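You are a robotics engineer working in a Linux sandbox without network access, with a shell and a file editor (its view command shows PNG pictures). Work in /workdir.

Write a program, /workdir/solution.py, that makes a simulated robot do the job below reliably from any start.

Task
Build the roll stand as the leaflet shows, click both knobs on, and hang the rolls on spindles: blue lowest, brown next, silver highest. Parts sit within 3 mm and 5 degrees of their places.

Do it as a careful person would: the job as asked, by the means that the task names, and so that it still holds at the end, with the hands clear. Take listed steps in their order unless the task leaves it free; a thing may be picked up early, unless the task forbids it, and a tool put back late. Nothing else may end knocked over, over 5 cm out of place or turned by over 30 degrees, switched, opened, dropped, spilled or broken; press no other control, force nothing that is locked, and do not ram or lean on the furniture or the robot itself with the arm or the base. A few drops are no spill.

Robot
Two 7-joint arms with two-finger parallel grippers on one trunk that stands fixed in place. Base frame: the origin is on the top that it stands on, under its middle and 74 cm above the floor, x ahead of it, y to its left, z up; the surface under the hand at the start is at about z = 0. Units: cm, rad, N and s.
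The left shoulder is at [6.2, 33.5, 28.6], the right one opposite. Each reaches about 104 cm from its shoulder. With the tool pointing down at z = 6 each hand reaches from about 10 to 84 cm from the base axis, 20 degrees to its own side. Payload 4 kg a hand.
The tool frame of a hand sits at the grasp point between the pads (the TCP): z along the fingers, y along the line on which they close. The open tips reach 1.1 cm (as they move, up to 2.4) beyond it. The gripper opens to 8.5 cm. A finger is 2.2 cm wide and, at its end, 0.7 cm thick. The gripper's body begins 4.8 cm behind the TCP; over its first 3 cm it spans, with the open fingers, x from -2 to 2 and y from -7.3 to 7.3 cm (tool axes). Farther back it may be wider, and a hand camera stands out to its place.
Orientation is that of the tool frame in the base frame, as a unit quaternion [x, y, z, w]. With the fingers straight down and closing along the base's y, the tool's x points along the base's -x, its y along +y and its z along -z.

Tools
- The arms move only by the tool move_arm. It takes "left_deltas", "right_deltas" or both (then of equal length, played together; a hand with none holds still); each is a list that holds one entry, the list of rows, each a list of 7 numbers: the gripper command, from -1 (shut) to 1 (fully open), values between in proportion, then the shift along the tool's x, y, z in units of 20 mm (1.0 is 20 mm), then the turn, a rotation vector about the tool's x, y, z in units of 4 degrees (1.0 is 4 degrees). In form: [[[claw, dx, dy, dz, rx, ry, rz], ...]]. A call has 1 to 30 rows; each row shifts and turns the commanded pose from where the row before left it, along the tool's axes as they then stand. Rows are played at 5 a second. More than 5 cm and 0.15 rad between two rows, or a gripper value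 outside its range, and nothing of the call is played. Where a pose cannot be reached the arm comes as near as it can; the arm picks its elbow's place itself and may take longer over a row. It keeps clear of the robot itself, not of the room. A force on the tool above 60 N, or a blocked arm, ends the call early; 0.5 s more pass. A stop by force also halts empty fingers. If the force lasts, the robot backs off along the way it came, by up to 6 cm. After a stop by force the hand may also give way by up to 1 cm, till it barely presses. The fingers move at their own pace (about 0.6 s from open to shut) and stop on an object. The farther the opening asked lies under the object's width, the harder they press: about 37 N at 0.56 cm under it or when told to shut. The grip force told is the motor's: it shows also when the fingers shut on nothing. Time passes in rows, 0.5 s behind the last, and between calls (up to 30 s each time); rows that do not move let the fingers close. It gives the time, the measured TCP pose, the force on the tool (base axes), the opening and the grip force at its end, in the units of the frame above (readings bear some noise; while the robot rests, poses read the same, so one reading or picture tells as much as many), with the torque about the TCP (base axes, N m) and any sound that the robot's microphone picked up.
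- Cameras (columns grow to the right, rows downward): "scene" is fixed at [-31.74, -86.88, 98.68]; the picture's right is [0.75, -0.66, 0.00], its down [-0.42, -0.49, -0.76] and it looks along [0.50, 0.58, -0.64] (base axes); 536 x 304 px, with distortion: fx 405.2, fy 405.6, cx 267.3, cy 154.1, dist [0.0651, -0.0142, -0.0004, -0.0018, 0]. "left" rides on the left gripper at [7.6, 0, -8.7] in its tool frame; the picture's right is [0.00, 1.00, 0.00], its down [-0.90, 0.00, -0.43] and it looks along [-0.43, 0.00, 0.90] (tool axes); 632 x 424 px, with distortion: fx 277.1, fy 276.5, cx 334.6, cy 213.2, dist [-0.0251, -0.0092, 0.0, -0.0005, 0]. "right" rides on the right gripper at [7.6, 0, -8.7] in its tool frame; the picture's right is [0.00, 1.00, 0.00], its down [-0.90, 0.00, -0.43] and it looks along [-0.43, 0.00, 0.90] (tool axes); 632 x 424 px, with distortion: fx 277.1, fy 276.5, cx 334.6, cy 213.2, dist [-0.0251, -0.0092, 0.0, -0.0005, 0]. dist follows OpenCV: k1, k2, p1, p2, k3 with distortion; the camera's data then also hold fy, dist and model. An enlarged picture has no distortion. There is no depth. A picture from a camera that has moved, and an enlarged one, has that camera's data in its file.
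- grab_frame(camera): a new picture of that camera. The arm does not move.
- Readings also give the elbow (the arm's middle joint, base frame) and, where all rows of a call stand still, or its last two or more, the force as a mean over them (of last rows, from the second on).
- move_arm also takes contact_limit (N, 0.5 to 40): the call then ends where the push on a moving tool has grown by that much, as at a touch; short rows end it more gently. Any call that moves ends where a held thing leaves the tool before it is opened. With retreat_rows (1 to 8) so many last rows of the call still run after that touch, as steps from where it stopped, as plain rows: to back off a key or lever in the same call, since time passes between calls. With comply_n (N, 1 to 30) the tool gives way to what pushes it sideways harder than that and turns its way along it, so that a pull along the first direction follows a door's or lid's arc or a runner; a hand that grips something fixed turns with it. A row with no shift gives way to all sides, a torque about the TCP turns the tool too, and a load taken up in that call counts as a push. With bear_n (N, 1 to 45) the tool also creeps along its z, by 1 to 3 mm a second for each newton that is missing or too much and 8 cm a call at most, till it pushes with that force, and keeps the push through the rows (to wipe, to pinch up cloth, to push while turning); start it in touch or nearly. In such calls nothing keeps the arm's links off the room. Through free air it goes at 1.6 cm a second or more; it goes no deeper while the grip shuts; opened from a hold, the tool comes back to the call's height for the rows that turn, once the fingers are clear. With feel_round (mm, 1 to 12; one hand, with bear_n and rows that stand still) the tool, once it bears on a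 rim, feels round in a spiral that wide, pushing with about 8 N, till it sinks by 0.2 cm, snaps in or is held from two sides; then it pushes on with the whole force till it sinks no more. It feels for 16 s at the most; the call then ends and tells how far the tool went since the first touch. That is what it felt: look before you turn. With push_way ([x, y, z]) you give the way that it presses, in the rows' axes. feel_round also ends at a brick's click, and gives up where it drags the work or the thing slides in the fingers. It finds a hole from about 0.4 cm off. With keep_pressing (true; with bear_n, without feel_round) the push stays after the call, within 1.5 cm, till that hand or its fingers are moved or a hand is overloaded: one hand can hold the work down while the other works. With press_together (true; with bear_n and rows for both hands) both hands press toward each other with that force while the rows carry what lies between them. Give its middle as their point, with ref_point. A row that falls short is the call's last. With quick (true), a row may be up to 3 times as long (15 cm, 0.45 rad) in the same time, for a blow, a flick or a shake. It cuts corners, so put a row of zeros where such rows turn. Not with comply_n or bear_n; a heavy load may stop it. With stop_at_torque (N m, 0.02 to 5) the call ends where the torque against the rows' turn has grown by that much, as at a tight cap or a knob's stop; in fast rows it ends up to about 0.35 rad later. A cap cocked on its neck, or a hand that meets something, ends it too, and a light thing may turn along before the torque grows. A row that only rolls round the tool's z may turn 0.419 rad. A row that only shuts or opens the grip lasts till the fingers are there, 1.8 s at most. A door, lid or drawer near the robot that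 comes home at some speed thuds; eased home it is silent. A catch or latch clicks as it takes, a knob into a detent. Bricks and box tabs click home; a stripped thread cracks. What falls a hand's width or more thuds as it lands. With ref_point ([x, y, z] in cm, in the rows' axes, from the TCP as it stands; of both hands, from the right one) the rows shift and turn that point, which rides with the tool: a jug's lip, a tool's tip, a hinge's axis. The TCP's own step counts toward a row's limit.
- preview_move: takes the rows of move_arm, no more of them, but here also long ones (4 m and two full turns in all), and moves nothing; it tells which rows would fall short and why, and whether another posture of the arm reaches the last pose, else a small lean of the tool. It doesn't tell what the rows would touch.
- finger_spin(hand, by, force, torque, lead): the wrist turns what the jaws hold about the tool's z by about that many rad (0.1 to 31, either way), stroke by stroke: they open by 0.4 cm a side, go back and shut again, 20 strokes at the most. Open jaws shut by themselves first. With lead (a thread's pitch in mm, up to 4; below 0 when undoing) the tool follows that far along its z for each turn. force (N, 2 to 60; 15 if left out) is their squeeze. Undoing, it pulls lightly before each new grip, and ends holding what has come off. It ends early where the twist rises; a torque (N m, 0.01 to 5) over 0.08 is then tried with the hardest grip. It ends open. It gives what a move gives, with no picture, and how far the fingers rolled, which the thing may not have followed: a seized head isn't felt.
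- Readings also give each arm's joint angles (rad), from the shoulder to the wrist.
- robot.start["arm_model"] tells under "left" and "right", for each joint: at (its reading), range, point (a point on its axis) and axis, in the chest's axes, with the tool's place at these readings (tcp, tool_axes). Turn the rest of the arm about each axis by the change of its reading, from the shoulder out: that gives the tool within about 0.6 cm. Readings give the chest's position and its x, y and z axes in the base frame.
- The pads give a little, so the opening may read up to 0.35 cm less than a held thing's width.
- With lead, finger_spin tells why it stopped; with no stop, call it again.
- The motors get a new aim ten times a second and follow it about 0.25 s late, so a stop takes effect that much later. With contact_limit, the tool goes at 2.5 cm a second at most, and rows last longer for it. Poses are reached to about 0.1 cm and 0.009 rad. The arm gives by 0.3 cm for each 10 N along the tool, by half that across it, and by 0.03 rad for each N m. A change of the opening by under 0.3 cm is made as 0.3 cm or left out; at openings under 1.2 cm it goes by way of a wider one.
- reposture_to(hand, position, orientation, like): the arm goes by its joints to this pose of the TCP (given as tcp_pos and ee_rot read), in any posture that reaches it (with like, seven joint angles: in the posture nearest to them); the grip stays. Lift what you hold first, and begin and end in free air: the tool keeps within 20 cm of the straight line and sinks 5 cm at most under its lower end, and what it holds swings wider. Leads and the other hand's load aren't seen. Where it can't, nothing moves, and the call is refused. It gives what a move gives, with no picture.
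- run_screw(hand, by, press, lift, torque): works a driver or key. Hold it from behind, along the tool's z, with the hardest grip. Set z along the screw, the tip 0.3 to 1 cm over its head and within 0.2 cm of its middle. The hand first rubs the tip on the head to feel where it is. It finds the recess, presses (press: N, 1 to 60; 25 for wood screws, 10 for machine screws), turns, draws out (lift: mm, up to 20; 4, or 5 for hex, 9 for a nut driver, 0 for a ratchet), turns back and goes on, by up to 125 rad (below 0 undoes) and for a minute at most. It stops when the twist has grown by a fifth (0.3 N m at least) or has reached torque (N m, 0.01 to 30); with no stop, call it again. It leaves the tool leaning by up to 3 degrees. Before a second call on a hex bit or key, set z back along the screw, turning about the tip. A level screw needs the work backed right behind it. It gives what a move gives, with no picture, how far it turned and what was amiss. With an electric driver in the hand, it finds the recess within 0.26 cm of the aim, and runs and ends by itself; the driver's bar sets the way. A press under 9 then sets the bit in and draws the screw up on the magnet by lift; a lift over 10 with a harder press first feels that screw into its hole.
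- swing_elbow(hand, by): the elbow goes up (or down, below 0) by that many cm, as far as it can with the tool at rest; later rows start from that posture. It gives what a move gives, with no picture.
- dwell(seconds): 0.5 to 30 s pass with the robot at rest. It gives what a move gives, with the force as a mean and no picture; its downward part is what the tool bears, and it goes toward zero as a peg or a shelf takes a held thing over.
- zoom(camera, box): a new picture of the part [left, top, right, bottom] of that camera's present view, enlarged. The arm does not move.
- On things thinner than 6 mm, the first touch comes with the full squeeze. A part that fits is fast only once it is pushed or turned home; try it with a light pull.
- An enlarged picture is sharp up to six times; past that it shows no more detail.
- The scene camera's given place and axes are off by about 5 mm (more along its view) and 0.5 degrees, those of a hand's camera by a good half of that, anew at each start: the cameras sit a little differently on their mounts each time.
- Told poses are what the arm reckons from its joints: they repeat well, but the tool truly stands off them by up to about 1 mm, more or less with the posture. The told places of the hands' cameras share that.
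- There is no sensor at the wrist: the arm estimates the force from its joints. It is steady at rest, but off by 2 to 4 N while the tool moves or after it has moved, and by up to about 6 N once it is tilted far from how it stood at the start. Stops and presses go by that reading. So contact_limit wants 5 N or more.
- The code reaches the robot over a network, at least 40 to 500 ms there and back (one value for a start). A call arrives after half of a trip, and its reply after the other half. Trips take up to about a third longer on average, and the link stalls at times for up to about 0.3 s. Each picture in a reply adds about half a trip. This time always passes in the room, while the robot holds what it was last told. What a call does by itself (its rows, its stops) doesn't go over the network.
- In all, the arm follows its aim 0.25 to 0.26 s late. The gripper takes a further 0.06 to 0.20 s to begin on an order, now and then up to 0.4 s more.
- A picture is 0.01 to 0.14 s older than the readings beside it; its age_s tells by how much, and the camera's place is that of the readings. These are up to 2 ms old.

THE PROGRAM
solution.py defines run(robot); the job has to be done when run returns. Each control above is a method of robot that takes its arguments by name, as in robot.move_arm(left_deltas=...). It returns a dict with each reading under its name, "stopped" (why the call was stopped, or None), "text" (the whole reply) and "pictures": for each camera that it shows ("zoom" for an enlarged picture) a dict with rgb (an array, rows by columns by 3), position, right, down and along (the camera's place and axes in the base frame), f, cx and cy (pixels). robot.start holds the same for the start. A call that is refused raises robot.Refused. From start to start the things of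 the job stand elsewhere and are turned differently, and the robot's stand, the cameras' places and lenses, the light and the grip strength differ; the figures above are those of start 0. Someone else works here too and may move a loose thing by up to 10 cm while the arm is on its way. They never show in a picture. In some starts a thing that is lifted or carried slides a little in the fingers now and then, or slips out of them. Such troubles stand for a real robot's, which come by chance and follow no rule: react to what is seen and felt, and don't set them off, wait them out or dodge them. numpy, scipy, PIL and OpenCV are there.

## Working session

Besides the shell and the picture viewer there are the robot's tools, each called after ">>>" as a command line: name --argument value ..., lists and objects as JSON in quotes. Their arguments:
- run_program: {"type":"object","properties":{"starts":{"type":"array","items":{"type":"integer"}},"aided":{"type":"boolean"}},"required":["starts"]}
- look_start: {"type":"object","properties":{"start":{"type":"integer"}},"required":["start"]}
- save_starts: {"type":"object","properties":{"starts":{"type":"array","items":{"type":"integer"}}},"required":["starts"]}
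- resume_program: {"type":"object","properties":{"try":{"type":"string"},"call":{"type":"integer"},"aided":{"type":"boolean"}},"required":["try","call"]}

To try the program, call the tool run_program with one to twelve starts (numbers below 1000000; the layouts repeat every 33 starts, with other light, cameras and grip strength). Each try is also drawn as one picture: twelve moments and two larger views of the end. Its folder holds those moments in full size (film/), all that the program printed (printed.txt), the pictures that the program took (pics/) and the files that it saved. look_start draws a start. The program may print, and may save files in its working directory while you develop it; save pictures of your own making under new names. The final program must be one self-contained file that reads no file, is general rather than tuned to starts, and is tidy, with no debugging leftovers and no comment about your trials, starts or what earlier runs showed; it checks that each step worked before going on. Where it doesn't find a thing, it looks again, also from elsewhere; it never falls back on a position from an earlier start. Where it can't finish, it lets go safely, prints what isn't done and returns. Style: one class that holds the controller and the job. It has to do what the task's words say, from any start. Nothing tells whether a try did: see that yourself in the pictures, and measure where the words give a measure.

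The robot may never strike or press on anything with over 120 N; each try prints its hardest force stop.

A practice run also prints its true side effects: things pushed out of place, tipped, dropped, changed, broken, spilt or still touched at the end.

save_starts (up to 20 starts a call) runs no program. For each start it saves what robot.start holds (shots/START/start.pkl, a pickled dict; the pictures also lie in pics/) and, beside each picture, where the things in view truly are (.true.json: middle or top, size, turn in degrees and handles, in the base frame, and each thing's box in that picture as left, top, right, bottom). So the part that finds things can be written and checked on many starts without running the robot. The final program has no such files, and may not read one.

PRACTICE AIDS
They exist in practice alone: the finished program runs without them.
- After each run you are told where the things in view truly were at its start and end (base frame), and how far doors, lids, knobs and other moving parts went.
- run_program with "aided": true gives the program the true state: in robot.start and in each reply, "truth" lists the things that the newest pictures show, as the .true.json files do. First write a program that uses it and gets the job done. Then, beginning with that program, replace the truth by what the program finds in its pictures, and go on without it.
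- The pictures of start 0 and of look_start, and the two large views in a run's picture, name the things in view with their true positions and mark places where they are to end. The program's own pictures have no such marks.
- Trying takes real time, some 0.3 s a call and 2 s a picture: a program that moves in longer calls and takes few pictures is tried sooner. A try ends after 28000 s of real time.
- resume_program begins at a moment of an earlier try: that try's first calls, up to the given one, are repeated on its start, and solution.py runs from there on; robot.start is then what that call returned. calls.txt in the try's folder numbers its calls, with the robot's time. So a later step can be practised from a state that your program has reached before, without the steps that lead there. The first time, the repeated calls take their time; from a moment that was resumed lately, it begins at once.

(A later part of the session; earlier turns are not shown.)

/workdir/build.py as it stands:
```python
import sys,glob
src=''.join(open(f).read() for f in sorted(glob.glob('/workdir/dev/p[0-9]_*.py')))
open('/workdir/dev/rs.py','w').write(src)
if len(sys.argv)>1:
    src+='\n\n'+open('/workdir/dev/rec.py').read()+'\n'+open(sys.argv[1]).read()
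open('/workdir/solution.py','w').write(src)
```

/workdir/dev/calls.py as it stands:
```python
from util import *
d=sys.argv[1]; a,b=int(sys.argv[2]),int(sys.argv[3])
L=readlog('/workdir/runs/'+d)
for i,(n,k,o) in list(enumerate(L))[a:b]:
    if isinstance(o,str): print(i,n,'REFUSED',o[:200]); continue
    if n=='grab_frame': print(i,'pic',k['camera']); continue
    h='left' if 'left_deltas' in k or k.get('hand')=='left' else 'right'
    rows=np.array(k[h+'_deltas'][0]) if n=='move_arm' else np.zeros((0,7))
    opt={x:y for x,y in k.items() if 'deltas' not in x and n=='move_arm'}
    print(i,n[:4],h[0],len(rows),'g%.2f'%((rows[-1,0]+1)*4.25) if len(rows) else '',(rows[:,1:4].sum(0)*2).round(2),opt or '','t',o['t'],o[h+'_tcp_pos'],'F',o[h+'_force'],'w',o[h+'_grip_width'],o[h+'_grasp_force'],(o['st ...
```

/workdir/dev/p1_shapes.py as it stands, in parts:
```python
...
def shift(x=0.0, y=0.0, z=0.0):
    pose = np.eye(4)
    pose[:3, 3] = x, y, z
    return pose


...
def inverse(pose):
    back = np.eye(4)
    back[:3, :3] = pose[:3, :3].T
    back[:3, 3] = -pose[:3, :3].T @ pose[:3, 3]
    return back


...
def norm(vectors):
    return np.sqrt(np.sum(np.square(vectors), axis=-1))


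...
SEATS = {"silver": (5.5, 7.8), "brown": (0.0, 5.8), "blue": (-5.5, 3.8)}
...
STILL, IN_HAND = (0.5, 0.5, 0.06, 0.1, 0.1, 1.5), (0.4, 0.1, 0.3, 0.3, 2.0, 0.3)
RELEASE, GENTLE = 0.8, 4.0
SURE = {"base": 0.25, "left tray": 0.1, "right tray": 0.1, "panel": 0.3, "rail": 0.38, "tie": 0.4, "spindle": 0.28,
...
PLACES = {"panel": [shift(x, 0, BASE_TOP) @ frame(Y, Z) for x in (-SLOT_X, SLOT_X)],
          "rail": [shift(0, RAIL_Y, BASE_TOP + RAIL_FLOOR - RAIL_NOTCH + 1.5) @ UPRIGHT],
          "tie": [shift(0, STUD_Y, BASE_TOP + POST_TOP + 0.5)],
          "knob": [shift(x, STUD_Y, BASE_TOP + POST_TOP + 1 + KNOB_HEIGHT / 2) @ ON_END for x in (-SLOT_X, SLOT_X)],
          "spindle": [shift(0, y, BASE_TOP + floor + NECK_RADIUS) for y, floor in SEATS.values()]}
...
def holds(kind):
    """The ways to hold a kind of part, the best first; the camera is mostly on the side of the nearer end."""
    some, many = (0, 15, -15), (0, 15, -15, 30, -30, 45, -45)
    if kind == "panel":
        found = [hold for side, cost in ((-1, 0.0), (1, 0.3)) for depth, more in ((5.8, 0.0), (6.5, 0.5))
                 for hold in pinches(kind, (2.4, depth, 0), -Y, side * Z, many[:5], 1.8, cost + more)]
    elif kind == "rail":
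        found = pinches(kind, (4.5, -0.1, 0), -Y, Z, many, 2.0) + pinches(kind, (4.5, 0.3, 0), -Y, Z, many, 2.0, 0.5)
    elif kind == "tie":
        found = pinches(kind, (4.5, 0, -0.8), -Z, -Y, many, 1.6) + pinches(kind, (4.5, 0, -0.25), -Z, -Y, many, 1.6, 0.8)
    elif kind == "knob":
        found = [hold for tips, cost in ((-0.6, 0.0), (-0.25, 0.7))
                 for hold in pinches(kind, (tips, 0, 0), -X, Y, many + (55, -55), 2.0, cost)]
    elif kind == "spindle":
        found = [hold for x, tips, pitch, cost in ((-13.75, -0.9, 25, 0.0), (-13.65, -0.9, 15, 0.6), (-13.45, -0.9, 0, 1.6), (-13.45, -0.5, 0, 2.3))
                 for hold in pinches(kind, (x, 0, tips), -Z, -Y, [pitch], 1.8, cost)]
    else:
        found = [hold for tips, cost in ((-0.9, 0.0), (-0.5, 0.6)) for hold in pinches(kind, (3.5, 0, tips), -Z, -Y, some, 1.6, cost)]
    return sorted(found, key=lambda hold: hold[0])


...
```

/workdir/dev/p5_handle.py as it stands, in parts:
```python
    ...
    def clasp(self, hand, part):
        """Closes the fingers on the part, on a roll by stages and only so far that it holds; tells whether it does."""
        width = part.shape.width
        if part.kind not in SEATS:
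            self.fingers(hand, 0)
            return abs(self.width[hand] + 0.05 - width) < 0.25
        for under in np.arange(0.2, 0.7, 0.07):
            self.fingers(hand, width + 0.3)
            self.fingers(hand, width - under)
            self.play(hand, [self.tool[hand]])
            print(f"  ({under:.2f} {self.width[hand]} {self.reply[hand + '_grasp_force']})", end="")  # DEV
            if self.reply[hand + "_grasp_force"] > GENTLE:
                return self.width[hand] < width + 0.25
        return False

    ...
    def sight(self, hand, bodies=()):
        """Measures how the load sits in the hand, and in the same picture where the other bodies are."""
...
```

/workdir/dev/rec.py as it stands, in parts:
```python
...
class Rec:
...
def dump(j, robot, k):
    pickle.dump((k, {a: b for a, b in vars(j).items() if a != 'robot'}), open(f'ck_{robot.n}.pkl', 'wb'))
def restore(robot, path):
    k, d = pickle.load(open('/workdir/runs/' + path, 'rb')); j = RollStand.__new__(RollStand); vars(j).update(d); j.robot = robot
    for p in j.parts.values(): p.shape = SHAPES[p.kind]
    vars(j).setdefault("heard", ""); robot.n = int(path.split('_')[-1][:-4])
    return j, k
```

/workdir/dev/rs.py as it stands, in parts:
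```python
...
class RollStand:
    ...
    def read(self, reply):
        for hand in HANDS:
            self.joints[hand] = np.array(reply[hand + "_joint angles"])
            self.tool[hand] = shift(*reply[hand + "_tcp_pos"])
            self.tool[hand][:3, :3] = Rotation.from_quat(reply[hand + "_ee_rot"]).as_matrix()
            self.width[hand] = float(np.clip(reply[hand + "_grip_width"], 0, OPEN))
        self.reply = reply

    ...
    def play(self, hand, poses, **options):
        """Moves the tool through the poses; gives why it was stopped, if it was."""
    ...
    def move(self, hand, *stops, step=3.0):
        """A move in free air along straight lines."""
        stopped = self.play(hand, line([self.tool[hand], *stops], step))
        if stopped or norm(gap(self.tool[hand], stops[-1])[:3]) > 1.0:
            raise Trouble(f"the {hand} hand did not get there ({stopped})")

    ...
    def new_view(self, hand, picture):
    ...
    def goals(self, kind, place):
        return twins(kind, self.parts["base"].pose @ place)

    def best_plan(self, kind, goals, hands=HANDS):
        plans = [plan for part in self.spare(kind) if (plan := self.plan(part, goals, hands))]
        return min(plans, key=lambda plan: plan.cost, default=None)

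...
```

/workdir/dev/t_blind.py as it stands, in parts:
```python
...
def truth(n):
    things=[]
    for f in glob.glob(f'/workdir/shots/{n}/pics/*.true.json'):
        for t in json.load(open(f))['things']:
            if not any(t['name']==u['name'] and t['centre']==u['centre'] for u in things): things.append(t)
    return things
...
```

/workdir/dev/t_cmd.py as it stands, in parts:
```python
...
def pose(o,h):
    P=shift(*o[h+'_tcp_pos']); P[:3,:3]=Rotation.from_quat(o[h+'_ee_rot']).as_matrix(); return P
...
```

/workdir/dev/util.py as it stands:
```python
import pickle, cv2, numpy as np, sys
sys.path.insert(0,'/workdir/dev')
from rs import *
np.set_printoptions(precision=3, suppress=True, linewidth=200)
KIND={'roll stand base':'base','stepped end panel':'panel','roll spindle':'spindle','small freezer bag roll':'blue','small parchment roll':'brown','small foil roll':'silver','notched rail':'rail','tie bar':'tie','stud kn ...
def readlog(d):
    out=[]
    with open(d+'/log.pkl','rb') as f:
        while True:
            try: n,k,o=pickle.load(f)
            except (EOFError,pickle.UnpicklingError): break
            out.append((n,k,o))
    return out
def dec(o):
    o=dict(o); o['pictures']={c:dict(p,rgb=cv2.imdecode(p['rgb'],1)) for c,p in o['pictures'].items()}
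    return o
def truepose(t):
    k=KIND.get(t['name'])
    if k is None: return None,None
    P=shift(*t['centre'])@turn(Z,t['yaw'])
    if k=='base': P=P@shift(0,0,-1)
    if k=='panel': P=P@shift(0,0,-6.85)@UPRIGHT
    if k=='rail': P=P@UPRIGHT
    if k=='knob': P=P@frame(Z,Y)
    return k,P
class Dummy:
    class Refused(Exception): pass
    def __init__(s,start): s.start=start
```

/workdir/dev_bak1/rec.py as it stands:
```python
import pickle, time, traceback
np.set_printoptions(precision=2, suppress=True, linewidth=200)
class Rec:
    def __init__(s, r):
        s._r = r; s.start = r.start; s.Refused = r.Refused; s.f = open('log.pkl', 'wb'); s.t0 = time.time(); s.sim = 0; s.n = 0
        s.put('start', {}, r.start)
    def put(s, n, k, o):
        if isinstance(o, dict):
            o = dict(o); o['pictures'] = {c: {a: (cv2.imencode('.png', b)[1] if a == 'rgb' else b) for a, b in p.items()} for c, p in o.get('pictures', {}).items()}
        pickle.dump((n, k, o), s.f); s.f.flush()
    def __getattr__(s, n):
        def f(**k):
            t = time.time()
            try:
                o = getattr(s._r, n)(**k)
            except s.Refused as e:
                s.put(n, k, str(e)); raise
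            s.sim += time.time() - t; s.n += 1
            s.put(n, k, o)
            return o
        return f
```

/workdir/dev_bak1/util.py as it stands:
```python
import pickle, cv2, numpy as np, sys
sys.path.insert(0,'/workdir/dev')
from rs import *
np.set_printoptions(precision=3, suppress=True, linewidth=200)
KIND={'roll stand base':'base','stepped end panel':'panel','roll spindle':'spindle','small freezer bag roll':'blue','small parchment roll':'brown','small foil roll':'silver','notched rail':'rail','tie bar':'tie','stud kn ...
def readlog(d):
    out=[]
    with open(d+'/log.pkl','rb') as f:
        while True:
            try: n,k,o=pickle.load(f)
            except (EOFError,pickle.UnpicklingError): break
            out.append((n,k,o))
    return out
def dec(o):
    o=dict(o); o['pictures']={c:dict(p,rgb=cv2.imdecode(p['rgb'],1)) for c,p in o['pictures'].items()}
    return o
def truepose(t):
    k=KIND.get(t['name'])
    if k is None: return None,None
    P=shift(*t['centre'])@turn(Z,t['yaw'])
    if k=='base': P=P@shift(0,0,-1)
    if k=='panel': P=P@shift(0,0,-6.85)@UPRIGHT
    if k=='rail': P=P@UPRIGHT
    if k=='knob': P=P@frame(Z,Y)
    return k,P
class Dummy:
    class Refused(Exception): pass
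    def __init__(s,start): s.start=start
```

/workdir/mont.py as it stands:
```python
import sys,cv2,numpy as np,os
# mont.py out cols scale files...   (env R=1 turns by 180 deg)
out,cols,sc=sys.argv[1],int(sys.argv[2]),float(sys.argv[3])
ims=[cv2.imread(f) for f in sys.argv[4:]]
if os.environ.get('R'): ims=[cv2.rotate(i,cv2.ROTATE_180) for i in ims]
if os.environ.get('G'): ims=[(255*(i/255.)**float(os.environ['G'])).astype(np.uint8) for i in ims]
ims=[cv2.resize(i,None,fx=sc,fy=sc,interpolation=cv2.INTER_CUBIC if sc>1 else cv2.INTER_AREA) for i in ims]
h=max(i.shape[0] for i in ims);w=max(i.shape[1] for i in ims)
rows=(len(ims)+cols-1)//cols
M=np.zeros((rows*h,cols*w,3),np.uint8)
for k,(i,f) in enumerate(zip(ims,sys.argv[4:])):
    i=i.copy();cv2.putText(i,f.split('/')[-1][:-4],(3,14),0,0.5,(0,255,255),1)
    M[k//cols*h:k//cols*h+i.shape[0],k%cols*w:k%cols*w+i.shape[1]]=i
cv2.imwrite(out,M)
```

```bash
cd /workdir; python3 - <<'E'
import re
p='dev/p5_handle.py'; s=open(p).read()
s=s.replace("np.arange(0.2, 0.7, 0.07)","(0.33, 0.43, 0.53, 0.63)").replace('''            self.play(hand, [self.tool[hand]])
            print(f"  ({under''','''            print(f"  ({under''')
open(p,'w').write(s)
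p='dev/p1_shapes.py'; s=open(p).read()
s=s.replace("RELEASE, GENTLE = 0.8, 4.0","RELEASE, GENTLE = 0.8, 7.5")
open(p,'w').write(s)
E
cat > dev/h_exp3.py <<'E'
def run(robot):
    robot = Rec(robot); j, first = restore(robot, '014_start71/ck_178.pkl'); robot.n = 195
    steps = [(roll if kind == 'spindle' else kind, place) for kind, places in PLACES.items() for place, roll in zip(places, SEATS)]
    plan = j.best_plan('spindle', j.goals('spindle', steps[first][1]), ['right'])
    j.read(robot.start); j.asked = {'left': 5.1, 'right': 0}
    p = plan.part; p.grip = p.taken = inverse(plan.hold); j.holds['right'] = [p]; j.sight('right')
    j.move('left', j.tool['left'] @ shift(z=-6))
    for k, (kind, place) in list(enumerate(steps))[first:]:
        dump(j, robot, k)
        (j.hang if kind in SEATS else j.fit_on)(kind, place)
    print(round(time.time() - robot.t0), round(robot.sim))
E
python3 build.py dev/h_exp3.py
```

```text
(no output)
```

>>> resume_program --try "014_start71" --call 195

```text
start 71: the program crashed; ended at 413 s after 18 calls; force stops 0; side effects: wraps spindle is still touched; picture: runs/018_start71/film.png
truly, at the start (base frame, cm): roll stand base middle [36.6, 13.7, 1.0], turned -96.0 degrees; stepped end panel middle [44.5, 45.0, 8.9], turned -90.0 degrees; stepped end panel middle [49.2, 45.0, 8.9], turned -90.0 degrees; roll spindle middle [28.7, -22.0, 2.6], turned -90.0 degrees; small freezer bag roll middle [32.0, 45.0, 3.8], turned -90.0 degrees; roll spindle middle [33.5, -22.0, 2.6], turned -90.0 degrees; small parchment roll middle [39.3, 45.0, 3.9], turned -90.0 degrees; roll spindle middle [38.3, -22.0, 2.6], turned -90.0 degrees; small foil roll middle [16.8, 50.5, 1.7], turned -89.0 degrees; notched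 rail middle [48.8, -22.0, 2.5], turned -90.0 degrees; tie bar middle [43.6, -22.0, 2.3], turned -90.0 degrees; stud knob middle [15.1, -19.8, 1.1], turned -119.0 degrees; stud knob middle [15.5, -6.9, 1.1], turned 91.0 degrees; grey draining board middle [36.0, -22.0, 1.2], turned -90.0 degrees; roll stand leaflet middle [62.5, 11.5, 13.3], turned -90.0 degrees; grey draining board middle [36.0, 45.0, 1.8], turned -90.0 degrees
truly, at the end (base frame, cm): roll stand base middle [36.6, 13.7, 1.0], turned -96.0 degrees; stepped end panel middle [37.7, 25.0, 8.9], turned -6.0 degrees; stepped end panel middle [35.5, 2.5, 8.9], turned -6.0 degrees; roll spindle middle [28.9, -21.9, 2.6], turned -90.0 degrees; small freezer bag roll middle [32.0, 45.0, 3.8], turned -90.0 degrees; roll spindle middle [33.7, -21.9, 2.6], turned -90.0 degrees; small parchment roll middle [39.3, 45.0, 3.9], turned -90.0 degrees; roll spindle middle [34.2, 7.0, 26.1], turned -90.0 degrees; small foil roll middle [30.7, 21.0, 6.9], turned -61.0 degrees; notched rail middle [27.4, 14.7, 4.7], turned -96.0 degrees; tie bar middle [45.9, 12.8, 15.1], turned 84.0 degrees; stud knob middle [15.1, -19.8, 1.1], turned -119.0 degrees; stud knob middle [46.9, 21.1, 16.6], turned 176.0 degrees; grey draining board middle [36.2, -21.9, 1.2], turned -90.0 degrees; roll stand leaflet middle [62.5, 11.5, 13.3], turned -90.0 degrees; grey draining board middle [36.0, 45.0, 1.8], turned -90.0 degrees
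  hand [ 0.15  0.07  0.03 -0.26  0.17] 0.32 27
silver left 0.88 383.3
 pick silver left [-0.1   0.14  0.05 -0.    0.28  0.08] 0.42 47
  (0.33 3.45 9.5)  hand [-0.24  0.06  0.33  5.45 -0.05] 0.35 37
  hand [-0.11  0.23  0.09  1.23 -0.  ] 0.19 29
  hand [ 0.17  0.07  0.05 -2.08  0.04] 0.35 27
Traceback (most recent call last):
  File "solution.py", line 1632, in run
    (j.hang if kind in SEATS else j.fit_on)(kind, place)
    ~~~~~~~~~~~~~~~~~~~~~~~~~~~~~~~~~~~~~~~^^^^^^^^^^^^^
  File "solution.py", line 1576, in hang
    self.thread(roll, spindle, place)
    ~~~~~~~~~~~^^^^^^^^^^^^^^^^^^^^^^
  File "solution.py", line 1536, in thread
    stopped = self.play(hand, line([self.tool[hand], centred @ inverse(spindle.grip)], 1.0), contact_limit=6)
  File "solution.py", line 792, in play
    stopped = self.carry_on(self.robot.move_arm(**{hand + "_deltas": [rows]}, **options))
  File "solution.py", line 774, in carry_on
    raise Trouble(f"the {load[0].name} slipped out of the {hand} hand")
<run_path>.Trouble: the silver slipped out of the left hand
```

```bash
cd /workdir/dev; python3 calls.py 018_start71 0 30 | cut -c1-220; cd ..; ls runs/018_start71/pics/*.png; R=1 G=.8 python3 mont.py pics/m.png 2 1 $(ls runs/018_start71/pics/*.png | tail -4)
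```

```text
0 star r 0  [0. 0. 0.]  t 377.7 [33.98, -56.01, 29.93] F [-0.3, 0.7, -1.7] w 1.57 31.8  
1 pic right
2 move l 3 g5.10 [ 0.  0. -6.]  t 383.3 [17.76, 53.82, 10.69] F [1.4, 0.0, -2.0] w 5.08 0.1  
3 move l 1 g5.10 [0. 0. 0.]  t 384.4 [17.72, 53.81, 10.64] F [0.8, -0.5, -2.0] w 5.08 0.0  
4 move l 1 g5.10 [0.06 0.46 0.37]  t 385.5 [18.16, 53.93, 10.21] F [-1.2, 0.2, -0.9] w 5.08 0.0  
5 pic left
6 move l 2 g5.10 [-0.1  -0.19  1.98]  t 387.2 [17.7, 53.83, 8.25] F [-0.3, -1.1, 0.2] w 5.08 0.1  
7 move l 10 g5.10 [0.01 0.   4.98] {'contact_limit': 10} t 389.9 [17.08, 53.87, 3.3] F [-0.3, -0.9, 0.5] w 5.08 0.2  
8 move l 1 g3.80 [0. 0. 0.]  t 391.1 [17.08, 53.87, 3.32] F [-0.3, -1.0, 0.4] w 3.8 0.1  
9 move l 1 g3.17 [0. 0. 0.]  t 392.3 [17.07, 53.86, 3.32] F [-0.4, -0.9, 1.0] w 3.45 9.5  
10 move l 3 g3.17 [ 0.03 -0.27 -1.98]  t 393.7 [17.01, 53.9, 5.38] F [0.3, -0.9, -1.7] w 3.36 8.1  
11 move l 3 g3.17 [ 0.08 -0.69 -4.9 ]  t 395.1 [16.97, 53.9, 10.27] F [-0.9, -0.5, -2.6] w 3.36 7.4  
12 pic left
13 move l 15 g3.17 [-34.84  15.96 -16.32]  t 399.9 [34.0, 19.63, 25.95] F [-1.5, -0.1, -1.4] w 3.36 7.4  
14 pic left
15 move r 10 g0.00 [25.53  0.12  9.72]  t 403.2 [33.85, -28.97, 25.46] F [-0.2, -1.7, -0.7] w 1.57 31.6  
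16 pic right
17 move r 3 g0.00 [ 5.9   0.27 -0.75]  t 405.1 [34.11, -23.95, 28.55] F [-1.6, -0.9, -0.7] w 1.57 31.6  
18 move r 26 g0.00 [22.76  0.02 11.6 ] {'contact_limit': 6} t 412.4 [34.22, -7.47, 27.35] F [-0.5, -1.5, 0.1] w 1.57 32.1 stopped in row 17 (left hand): the held thing left the tool; the comma 
runs/018_start71/pics/234_right.png
runs/018_start71/pics/238_left.png
runs/018_start71/pics/246_left.png
runs/018_start71/pics/248_left.png
runs/018_start71/pics/250_right.png
```

View /workdir/pics/m.png

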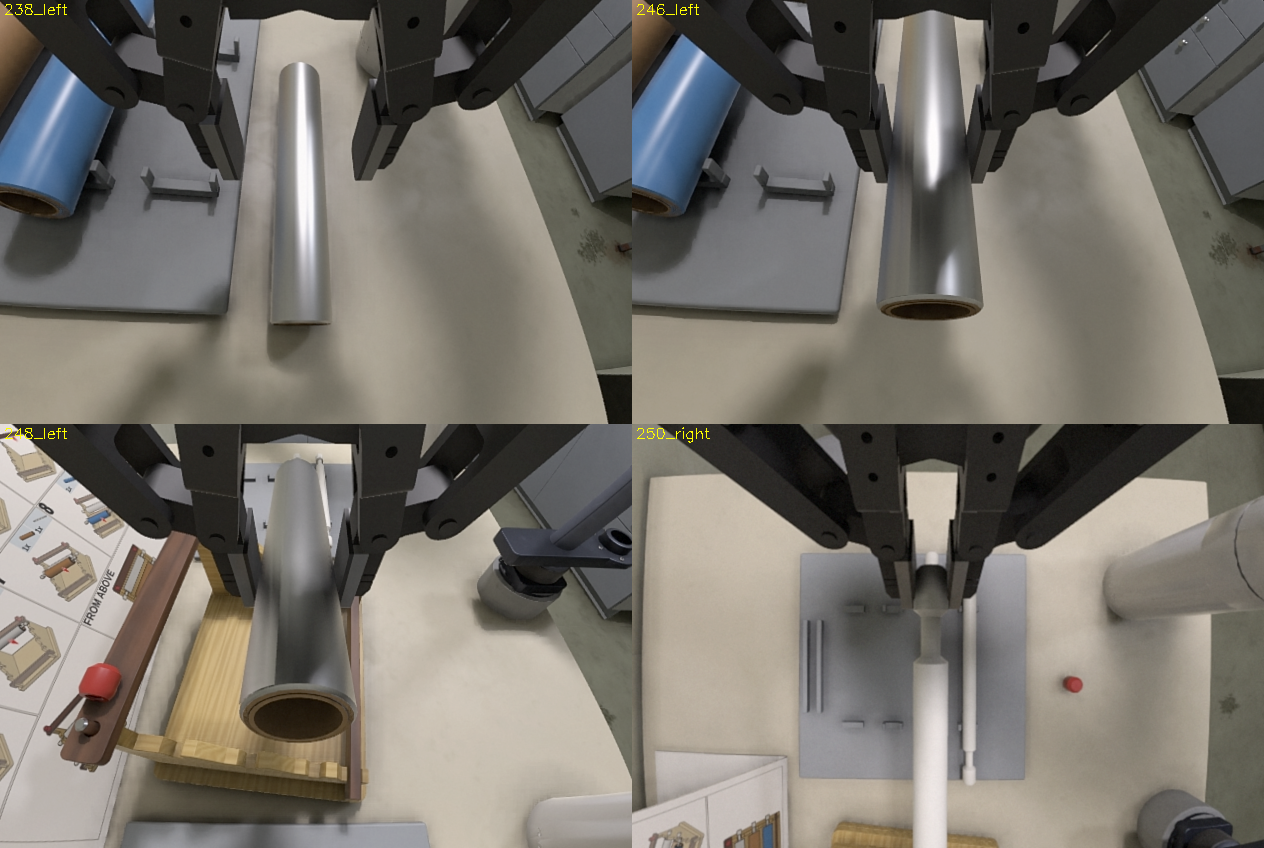

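```bash
cd /workdir; ls runs/016_start71/pics/*.png; R=1 G=.8 python3 mont.py pics/m.png 4 .6 $(ls runs/016_start71/pics/*.png) runs/013_start71/pics/282_left.png
```

```text
runs/016_start71/pics/235_left.png
runs/016_start71/pics/239_left.png
runs/016_start71/pics/242_left.png
runs/016_start71/pics/247_left.png
runs/016_start71/pics/251_left.png
runs/016_start71/pics/256_left.png
runs/016_start71/pics/259_left.png
runs/016_start71/pics/264_left.png
runs/016_start71/pics/268_left.png
runs/016_start71/pics/270_left.png
runs/016_start71/pics/274_left.png
```

View /workdir/pics/m.png

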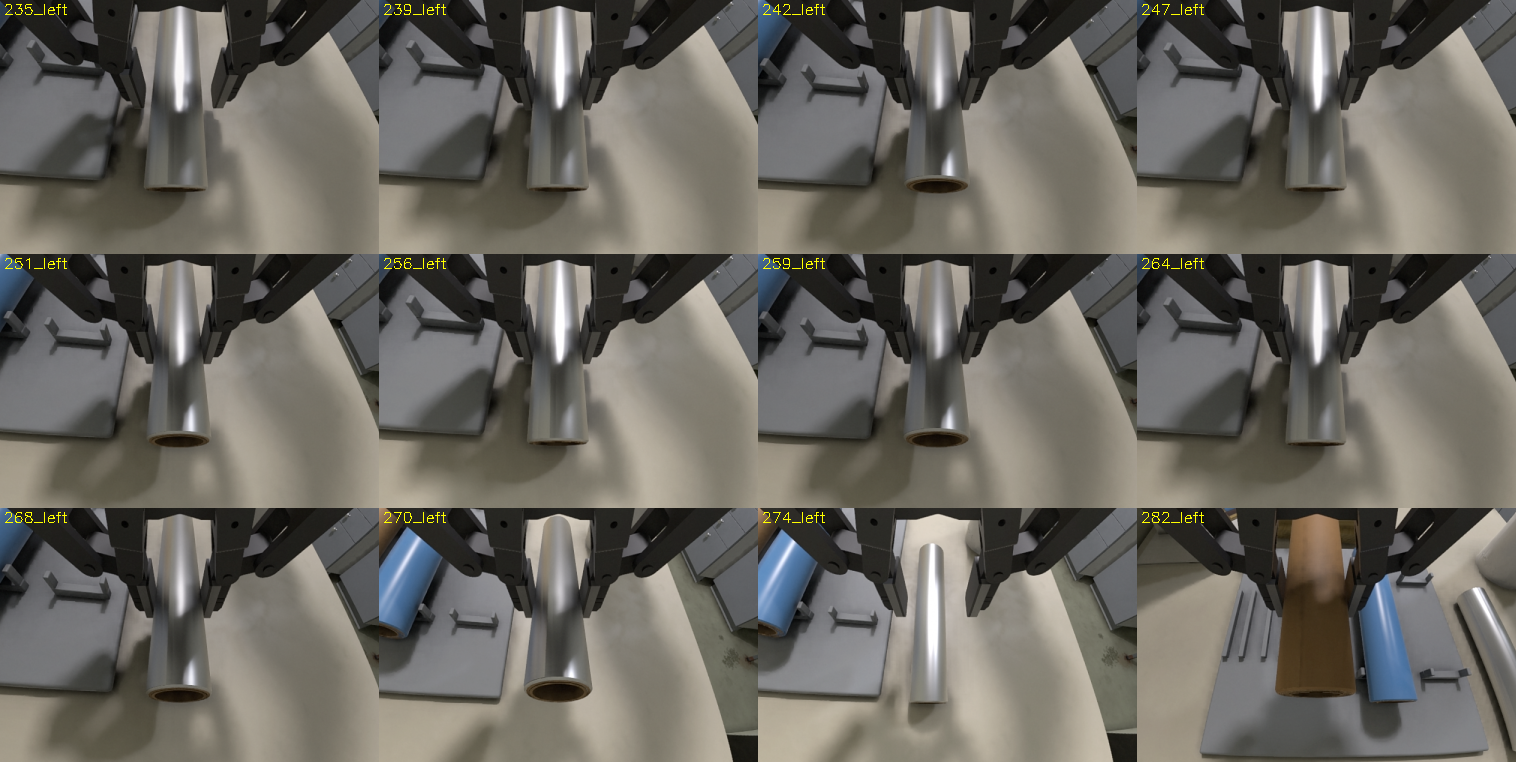

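```bash
cd /workdir; sed -i 's/pinches(kind, (3.5, 0, tips)/pinches(kind, (0.9, 0, tips)/' dev/p1_shapes.py
cat >> dev/rec.py <<'E'
def truth_check(j, robot):
    look = j.look
    def f(hand):
        o = robot.grab_frame(camera=hand); view = j.new_view(hand, o['pictures'][hand]); j.truth = o.get('truth', []); return view
    j.look = f; sight = j.sight
    def g(hand, *a, **k):
        r = sight(hand, *a, **k); compare(j); return r
    j.sight = g
def compare(j):
    things = j.truth if isinstance(j.truth, list) else j.truth.get('things', [])
    for p in j.holds['left'] + j.holds['right']:
        word = dict(silver='foil', brown='parch', blue='freezer').get(p.kind, p.kind)
        for t in things:
            if word in t['name'] and norm(np.array(t['centre']) - p.pose[:3, 3]) < 4:
                rise = t['foot_top_z'][1] - t['foot_top_z'][0] - t['size'][1]
                print('    T', p.kind, p.pose[:3, 3] - t['centre'], 'rise %.2f est %.2f' % (rise, p.pose[2, 0] * t['size'][0]))
E
sed -i 's/if a != .robot.}/if a not in ("robot", "look", "sight")}/' dev/rec.py
cat > dev/h_exp3.py <<'E'
def run(robot):
    robot = Rec(robot); j, first = restore(robot, '014_start71/ck_178.pkl'); robot.n = 195; truth_check(j, robot)
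    steps = [(roll if kind == 'spindle' else kind, place) for kind, places in PLACES.items() for place, roll in zip(places, SEATS)]
    plan = j.best_plan('spindle', j.goals('spindle', steps[first][1]), ['right'])
    j.read(robot.start); j.asked = {'left': 5.1, 'right': 0}
    p = plan.part; p.grip = p.taken = inverse(plan.hold); j.holds['right'] = [p]; j.sight('right')
    j.move('left', j.tool['left'] @ shift(z=-6))
    for k, (kind, place) in list(enumerate(steps))[first:]:
        dump(j, robot, k)
        (j.hang if kind in SEATS else j.fit_on)(kind, place)
    print(round(time.time() - robot.t0), round(robot.sim))
E
python3 build.py dev/h_exp3.py
```

```text
(no output)
```

>>> resume_program --try "014_start71" --call 195 --aided true

```text
start 71: the program crashed; ended at 597 s after 135 calls; force stops 0; side effects: wraps spindle is still touched; picture: runs/019_start71/film.png
truly, at the start (base frame, cm): roll stand base middle [36.6, 13.7, 1.0], turned -96.0 degrees; stepped end panel middle [44.5, 45.0, 8.9], turned -90.0 degrees; stepped end panel middle [49.2, 45.0, 8.9], turned -90.0 degrees; roll spindle middle [28.7, -22.0, 2.6], turned -90.0 degrees; small freezer bag roll middle [32.0, 45.0, 3.8], turned -90.0 degrees; roll spindle middle [33.5, -22.0, 2.6], turned -90.0 degrees; small parchment roll middle [39.3, 45.0, 3.9], turned -90.0 degrees; roll spindle middle [38.3, -22.0, 2.6], turned -90.0 degrees; small foil roll middle [16.8, 50.5, 1.7], turned -89.0 degrees; notched rail middle [48.8, -22.0, 2.5], turned -90.0 degrees; tie bar middle [43.6, -22.0, 2.3], turned -90.0 degrees; stud knob middle [15.1, -19.8, 1.1], turned -119.0 degrees; stud knob middle [15.5, -6.9, 1.1], turned 91.0 degrees; grey draining board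 middle [36.0, -22.0, 1.2], turned -90.0 degrees; roll stand leaflet middle [62.5, 11.5, 13.3], turned -90.0 degrees; grey draining board middle [36.0, 45.0, 1.8], turned -90.0 degrees
truly, at the end (base frame, cm): roll stand base middle [37.2, 15.9, 1.0], turned -93.0 degrees; stepped end panel middle [37.9, 27.2, 8.9], turned -3.0 degrees; stepped end panel middle [36.6, 4.7, 8.9], turned -3.0 degrees; roll spindle middle [34.0, -42.7, 25.4], turned -89.0 degrees; small freezer bag roll middle [31.4, 49.7, 3.7], turned -103.0 degrees; roll spindle middle [35.2, 15.7, 9.2], turned -77.0 degrees; small parchment roll middle [35.1, 15.8, 8.6], turned -77.0 degrees; roll spindle middle [42.9, 12.9, 8.4], turned -95.0 degrees; small foil roll middle [36.3, 32.3, 8.6], turned -56.0 degrees; notched rail middle [28.1, 16.4, 4.7], turned -93.0 degrees; tie bar middle [46.5, 15.4, 15.1], turned 87.0 degrees; stud knob middle [15.1, -19.8, 1.1], turned -119.0 degrees; stud knob middle [46.7, 23.3, 16.6], turned -180.0 degrees; grey draining board middle [36.0, 45.0, 1.8], turned -90.0 degrees
19] 0.59 18
    T spindle [-0.03  0.36  0.04] rise 2.20 est -1.07
    T brown [0.07 0.15 0.14] rise 2.90 est -0.74
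  hang 4.0 539.4
  hand [ 0.42 -0.07  0.23 -0.68 -0.31] 0.57 17 [ 0.11  0.03  0.02  0.03  0.11 -0.38] 0.02
    T spindle [0.04 0.34 0.28] rise 1.30 est 0.39
    T brown [0.14 0.15 0.28] rise 2.20 est 0.27
  hand [ 0.44 -0.19  0.06 -0.35 -0.44] 0.54 18 [-0.06 -0.03 -0.03  0.04  0.12  0.17] 0.04
    T spindle [0.17 0.44 0.18] rise 1.30 est -0.01
    T brown [0.27 0.15 0.28] rise 2.10 est -0.01
  hand [ 0.43 -0.18  0.06 -0.34 -0.51] 0.54 18 [-0.    0.02  0.04  0.02  0.08 -0.12] 0.03
    T spindle [0.19 0.36 0.08] rise 1.20 est -0.21
    T brown [0.19 0.06 0.18] rise 2.10 est -0.14
  hand [-0.17 -0.14  0.31 -0.25 -0.25] 0.19 19 [-0.05 -0.   -0.    0.    0.01  0.23] 0.05
    T spindle [ 0.65 -0.24 -1.26] rise 2.30 est 0.04
    T brown [ 0.65 -0.64 -1.86] rise 1.80 est 0.03
  hand [-0.12 -0.07  0.27  0.92 -0.17] 0.08 19 [ 0.05 -0.1  -0.03 -0.02 -0.02  0.1 ] 0.02
    T spindle [ 0.51 -0.23 -1.15] rise 2.50 est 0.50
    T brown [ 0.51 -0.12 -1.55] rise 2.10 est 0.35
  lower 2.8 [-1.2, 0.5, 0.2] True
  hand [ 0.31  0.06 -0.19  2.68  0.24] 0.07 17 [-0.04  0.13  0.05  0.    0.06 -0.06] 0.03
    T spindle [ 0.45  0.3  -0.74] rise 3.00 est 0.91
    T brown [ 0.45  0.62 -1.24] rise 2.40 est 0.63
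  confirm spindle 3 0.04 4.3 [ 0.48 -0.2   3.77 -0.29 -1.98  0.18]
  confirm brown 0.09 4.19 [ 0.56 -0.15  3.81 -0.29 -1.95  0.02]
spindle right 2.86 571.0
 pick spindle 2 right [ 0.11 -0.25  0.08 -0.    0.23  0.44] 0.36 33
  hand [ 0.08  0.08 -0.09 -0.51 -0.08] 0.3 24
    T spindle [ 0.12 -0.01 -0.38] rise 0.50 est -0.15
blue left 0.09 588.4
 pick blue left [-0.01 -0.06 -0.04 -0.   -0.12 -0.27] 0.05 50
Traceback (most recent call last):
  File "solution.py", line 1648, in run
    (j.hang if kind in SEATS else j.fit_on)(kind, place)
    ~~~~~~~~~~~~~~~~~~~~~~~~~~~~~~~~~~~~~~~^^^^^^^^^^^^^
  File "solution.py", line 1573, in hang
    roll, spindle = self.take_pair(kind, place)
                    ~~~~~~~~~~~~~~^^^^^^^^^^^^^
  File "solution.py", line 1568, in take_pair
    self.pick(plan)
    ~~~~~~~~~^^^^^^
  File "solution.py", line 1313, in pick
    raise Trouble(f"the {part.name} is not where it was")
<run_path>.Trouble: the blue is not where it was
```

```bash
cd /workdir; head -52 runs/019_start71/printed.txt; cd dev;  python3 calls.py 019_start71 8 62 | cut -c1-200
```

```text
  hand [ 0.15  0.07  0.03 -0.25  0.17] 0.32 27
    T spindle [ 0.04 -0.03 -0.33] rise 12.40 est -12.37
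silver left 1.06 383.6
 pick silver left [-0.17  0.12 -0.02 -0.    0.27  0.13] 0.41 48
  (0.33 3.45 9.1)  hand [-0.02  0.04  0.12 -0.77 -0.02] 0.44 33
    T silver [ 0.03 -0.15 -0.44] rise 0.00 est 0.02
    T spindle [ 0.14 -0.03 -0.22] rise 12.60 est -12.37
  hand [-0.01  0.04  0.13 -0.28 -0.02] 0.5 33
    T silver [ 0.   -0.21 -0.51] rise 0.50 est 0.23
    T spindle [ 0.14 -0.03 -0.23] rise 12.60 est -12.37
  hand [ 0.16  0.07  0.06 -1.9  -0.  ] 0.35 27
    T silver [ 0.01 -0.14 -0.55] rise 0.40 est 0.20
    T spindle [ 0.09  0.06 -0.73] rise 0.50 est -0.96
  thread [-0.15  0.13  0.14 -0.27 -0.11  0.18] [-0.3, -1.8, -0.6] None
  hand [-0.01  0.03  0.13 -0.35 -0.04] 0.53 32
    T silver [ 0.01 -0.15 -0.54] rise 0.40 est 0.18
    T spindle [-0.02  0.11 -0.61] rise 0.70 est 0.35
  head [-0.14  0.13  0.13 -0.54 -0.18  0.17] [0. 0.]
  hand [-0.25 -0.02  0.11 -0.26 -0.3 ] 0.05 26
  hang 28.0 431.8
  hand [-0.08 -0.03  0.16  0.32  0.09] 0.07 25 [-0.1   0.04 -0.08 -0.41 -0.01  0.  ] 0.52
  hand [-0.17  0.    0.3  -1.63  0.15] 0.06 27 [-0.47  0.07 -0.01  0.05  0.02  0.72] 0.48
  hand [-0.2  -0.01  0.15 -1.79  0.29] 0.06 27 [-0.16  0.08 -0.06  0.05  0.01  0.33] 0.39
  hand [ 0.07  0.    0.08 -1.96  0.27] 0.06 26 [-0.48  0.12  0.01  0.01  0.02  0.81] 0.46
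  hand [-0.34 -0.05 -0.22  0.76 -0.09] 0.07 20 [ 0.43  0.06 -0.02 -0.01 -0.15  0.74] 0.15
  hand [ 0.14 -0.03 -0.14  0.25  0.04] 0.07 25 [-0.16  0.08  0.   -0.19 -0.27  0.28] 0.14
  lower 2.89 [-1.6, -3.3, 2.8] True
  hand [-0.39 -0.06 -0.4   1.87 -0.04] 0.07 19 [ 0.08  0.01 -0.09 -0.01  0.03 -0.15] 0.16
  confirm spindle 1 0.26 3.81 [-0.41 -0.26  3.35  0.07 -1.71  0.21]
  confirm silver 0.07 3.76 [-0.77 -0.4   3.39  0.06 -1.61  0.28]
spindle right 2.65 466.8
 pick spindle 3 right [-0.05 -0.15  0.07 -0.    0.14  0.27] 0.26 33
  hand [ 0.13  0.07 -0.15  0.24 -0.1 ] 0.21 24
    T spindle [ 0.08 -0.11 -0.32] rise 0.40 est 0.10
brown left 0.15 485.3
 pick brown left [-0.18 -0.02  0.19  0.   -0.96  0.03] 0.69 50
  (0.33 4.21 5.2)  (0.43 4.15 9.2)  hand [-0.07  0.06  0.08 -0.69 -0.  ] 0.75 27
    T brown [ 0.03 -0.31 -0.33] rise -0.10 est -0.05
    T spindle [ 0.03 -0.12 -0.29] rise 0.60 est -0.02
  hand [-0.08  0.06  0.08 -0.64  0.02] 0.68 27
    T brown [-0.22 -0.25 -0.32] rise 1.80 est -0.08
    T spindle [-0.   -0.11  0.42] rise 1.80 est 0.30
  hand [ 0.2   0.07 -0.1  -2.55  0.02] 0.2 24
    T brown [-0.19 -0.21 -0.27] rise 1.80 est -0.11
    T spindle [-0.02 -0.09 -0.32] rise 2.30 est -1.60
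  thread [ 0.01  0.04 -0.1   0.09  0.01 -0.  ] [-1.3, -1.5, -0.4] None
  hand [-0.08  0.06  0.1  -0.57  0.  ] 0.67 27
    T brown [-0.2  -0.21 -0.27] rise 1.80 est -0.09
    T spindle [ 0.07 -0.    0.03] rise 0.90 est -0.16
  head [  0.    -0.04  -0.1  -40.2    0.08   0.  ] [0. 0.]
  hand [ 0.43 -0.05  0.18 -1.47 -0.19] 0.59 18
    T spindle [-0.03  0.36  0.04] rise 2.20 est -1.07
8 move l 2 g5.10 [-0.13 -0.15  2.02]  t 396.3 [17.66, 51.19, 8.19] F [-0.2, 0.3, 0.6] w 5.08 0.0  
9 move l 10 g5.10 [0.01 0.08 5.  ] {'contact_limit': 10} t 399.1 [17.1, 51.25, 3.22] F [-0.3, -0.2, -0.2] w 5.08 0.0  
10 move l 1 g3.80 [0. 0. 0.]  t 400.5 [17.11, 51.25, 3.24] F [-1.1, -0.4, 0.0] w 3.8 0.1  
11 move l 1 g3.17 [0. 0. 0.]  t 401.7 [17.11, 51.25, 3.24] F [-1.2, -0.7, 0.1] w 3.45 9.1  
12 move l 3 g3.17 [ 0.02 -0.27 -1.98]  t 403.1 [17.13, 51.23, 5.26] F [-0.2, 0.4, -2.2] w 3.45 8.9  
13 move l 3 g3.17 [ 0.07 -0.76 -4.91]  t 404.5 [17.05, 51.18, 10.23] F [0.2, -0.7, -1.2] w 3.45 9.3  
14 pic left
15 move l 15 g3.17 [-32.12  12.41 -23.85]  t 409.2 [34.07, 16.89, 25.89] F [-0.1, 1.0, -1.9] w 3.45 9.0  
16 pic left
17 move r 10 g0.00 [25.54  0.12  9.73]  t 412.5 [33.85, -28.97, 25.45] F [0.0, -1.5, 0.7] w 1.57 32.1  
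18 pic right
19 move r 3 g0.00 [4.17 0.48 2.69]  t 414.4 [34.35, -24.08, 24.77] F [-0.8, -1.2, 0.5] w 1.57 32.1  
20 move r 1 g0.00 [ 0.07 -0.06 -0.04]  t 415.4 [34.26, -24.02, 24.89] F [0.2, -0.9, 0.1] w 1.57 31.7  
21 move r 26 g0.00 [22.71  0.07 11.56] {'contact_limit': 6} t 426.3 [34.04, 1.31, 25.21] F [-0.3, -1.8, -0.6] w 1.57 31.8  
22 pic left
23 move l 2 g3.17 [-0.15  0.    0.5 ]  t 428.0 [34.09, 16.85, 25.4] F [0.2, 0.6, 0.3] w 3.45 8.6  
24 move l 1 g4.30 [0. 0. 0.]  t 429.2 [34.1, 16.86, 25.39] F [0.8, 0.4, 0.5] w 4.29 0.0  
25 move l 3 g4.30 [ 0.   0.  -2.5]  t 430.6 [34.13, 16.76, 27.83] F [-0.5, 1.0, -0.3] w 4.32 0.0  
26 move l 2 g4.30 [ 0.06 -0.01 -4.56]  t 431.8 [34.1, 16.78, 32.46] F [-0.4, -1.4, -1.3] w 4.32 0.0  
27 pic left
28 pic right
29 move l 13 g4.30 [33.76  9.98  2.03]  t 436.9 [43.97, 50.61, 30.0] F [-1.1, -0.9, 0.6] w 4.32 0.0  
30 move r 9 g0.00 [-5.66  3.92  6.64]  t 439.6 [39.36, -1.37, 17.15] F [-3.1, -10.9, 7.8] w 1.57 31.8  
31 pic right
32 move r 1 g0.00 [0.15 0.11 0.39]  t 441.3 [39.6, -1.28, 16.97] F [-2.5, -13.5, 7.9] w 1.57 31.9  
33 move r 1 g0.00 [ 0.14 -0.09  0.15]  t 442.3 [39.59, -0.99, 16.78] F [-0.9, -12.3, 6.7] w 1.51 31.6  
34 move r 1 g0.00 [-0.04 -0.02 -0.14]  t 443.3 [39.49, -0.97, 16.84] F [-0.1, -7.8, 3.5] w 1.51 32.1  
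35 pic right
36 move r 1 g0.00 [0.45 0.28 0.04]  t 445.1 [39.81, -0.74, 17.11] F [-2.4, -10.9, 4.1] w 1.51 31.4  
37 move r 1 g0.00 [ 0.11 -0.05  0.13]  t 446.1 [39.73, -0.6, 17.09] F [-2.1, -13.2, 5.5] w 1.51 31.6  
38 pic right
39 move r 1 g0.00 [0.15 0.2  0.37]  t 447.8 [40.03, -0.22, 16.85] F [-2.4, -11.4, 5.8] w 1.51 31.7  
40 move r 1 g0.00 [-0.07 -0.03 -0.06]  t 448.8 [39.96, -0.18, 16.88] F [-1.8, -9.4, 4.1] w 1.51 31.4  
41 move r 1 g0.00 [-0.12  0.04 -0.04]  t 449.8 [40.0, -0.24, 16.76] F [-1.7, -8.2, 3.8] w 1.51 31.5  
42 pic right
43 move r 2 g0.00 [-1.09  0.97  2.52]  t 451.6 [41.31, -0.26, 14.81] F [-5.1, -12.5, 18.2] w 1.57 32.1  
44 move r 1 g0.00 [-0.15 -0.06  0.64]  t 452.6 [41.39, -0.13, 14.54] F [-6.0, -17.2, 26.9] w 1.57 31.9  
45 move r 1 g0.00 [-0.13 -0.1   0.33]  t 453.6 [41.47, 0.02, 14.19] F [-5.4, -13.8, 27.3] w 1.57 30.8  
46 pic right
47 move r 1 g0.00 [0.   0.18 0.13]  t 455.3 [41.5, 0.05, 14.15] F [-8.0, -15.2, 27.7] w 1.51 31.9  
48 move r 1 g0.00 [-0.    0.16  0.07]  t 456.3 [41.49, 0.07, 14.16] F [-10.1, -15.8, 28.5] w 1.51 32.5  
49 move r 1 g0.00 [-0.02  0.17  0.07]  t 457.3 [41.7, 0.03, 14.12] F [-12.2, -16.7, 28.9] w 1.51 31.0  
50 pic right
51 move r 1 g0.00 [-0.2   0.15  0.03]  t 459.0 [41.73, 0.0, 14.07] F [-13.8, -14.0, 29.0] w 1.51 31.7  
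52 move r 1 g0.00 [-0.15  0.12 -0.01]  t 460.0 [41.73, 0.01, 14.05] F [-13.1, -12.2, 28.3] w 1.51 32.1  
53 move r 1 g0.00 [-0.16  0.13 -0.03]  t 461.0 [41.76, -0.01, 14.02] F [-14.6, -10.3, 30.0] w 1.51 31.8  
54 move r 14 g0.00 [-1.63 -0.36  2.96] {'contact_limit': 6} t 462.4 [41.75, -0.13, 13.92] F [-1.6, -3.3, 2.8] w 1.51 32.0 stopped in row 3 (right hand): the force on the tool changed by as muc 
55 pic right
56 move r 1 g2.40 [0. 0. 0.]  t 464.2 [41.81, -0.07, 13.98] F [-0.4, -1.2, 1.7] w 2.41 0.0  
57 move r 3 g2.40 [ 0.   0.  -2.5]  t 465.6 [41.4, -1.16, 16.2] F [2.3, -0.2, 1.3] w 2.41 0.0  
58 move r 2 g2.40 [ 0.01  0.07 -4.49]  t 466.8 [40.91, -3.05, 20.27] F [-0.9, 1.1, -0.5] w 2.41 0.1  
59 pic right
60 move r 1 g3.40 [0. 0. 0.]  t 473.2 [40.89, -3.08, 20.18] F [-0.8, 0.6, -0.5] w 3.39 0.0  
61 move r 12 g3.40 [-33.83  -7.52   1.06]  t 476.4 [33.53, -35.64, 10.58] F [-0.1, 0.9, 0.7] w 3.39 0.2  
```

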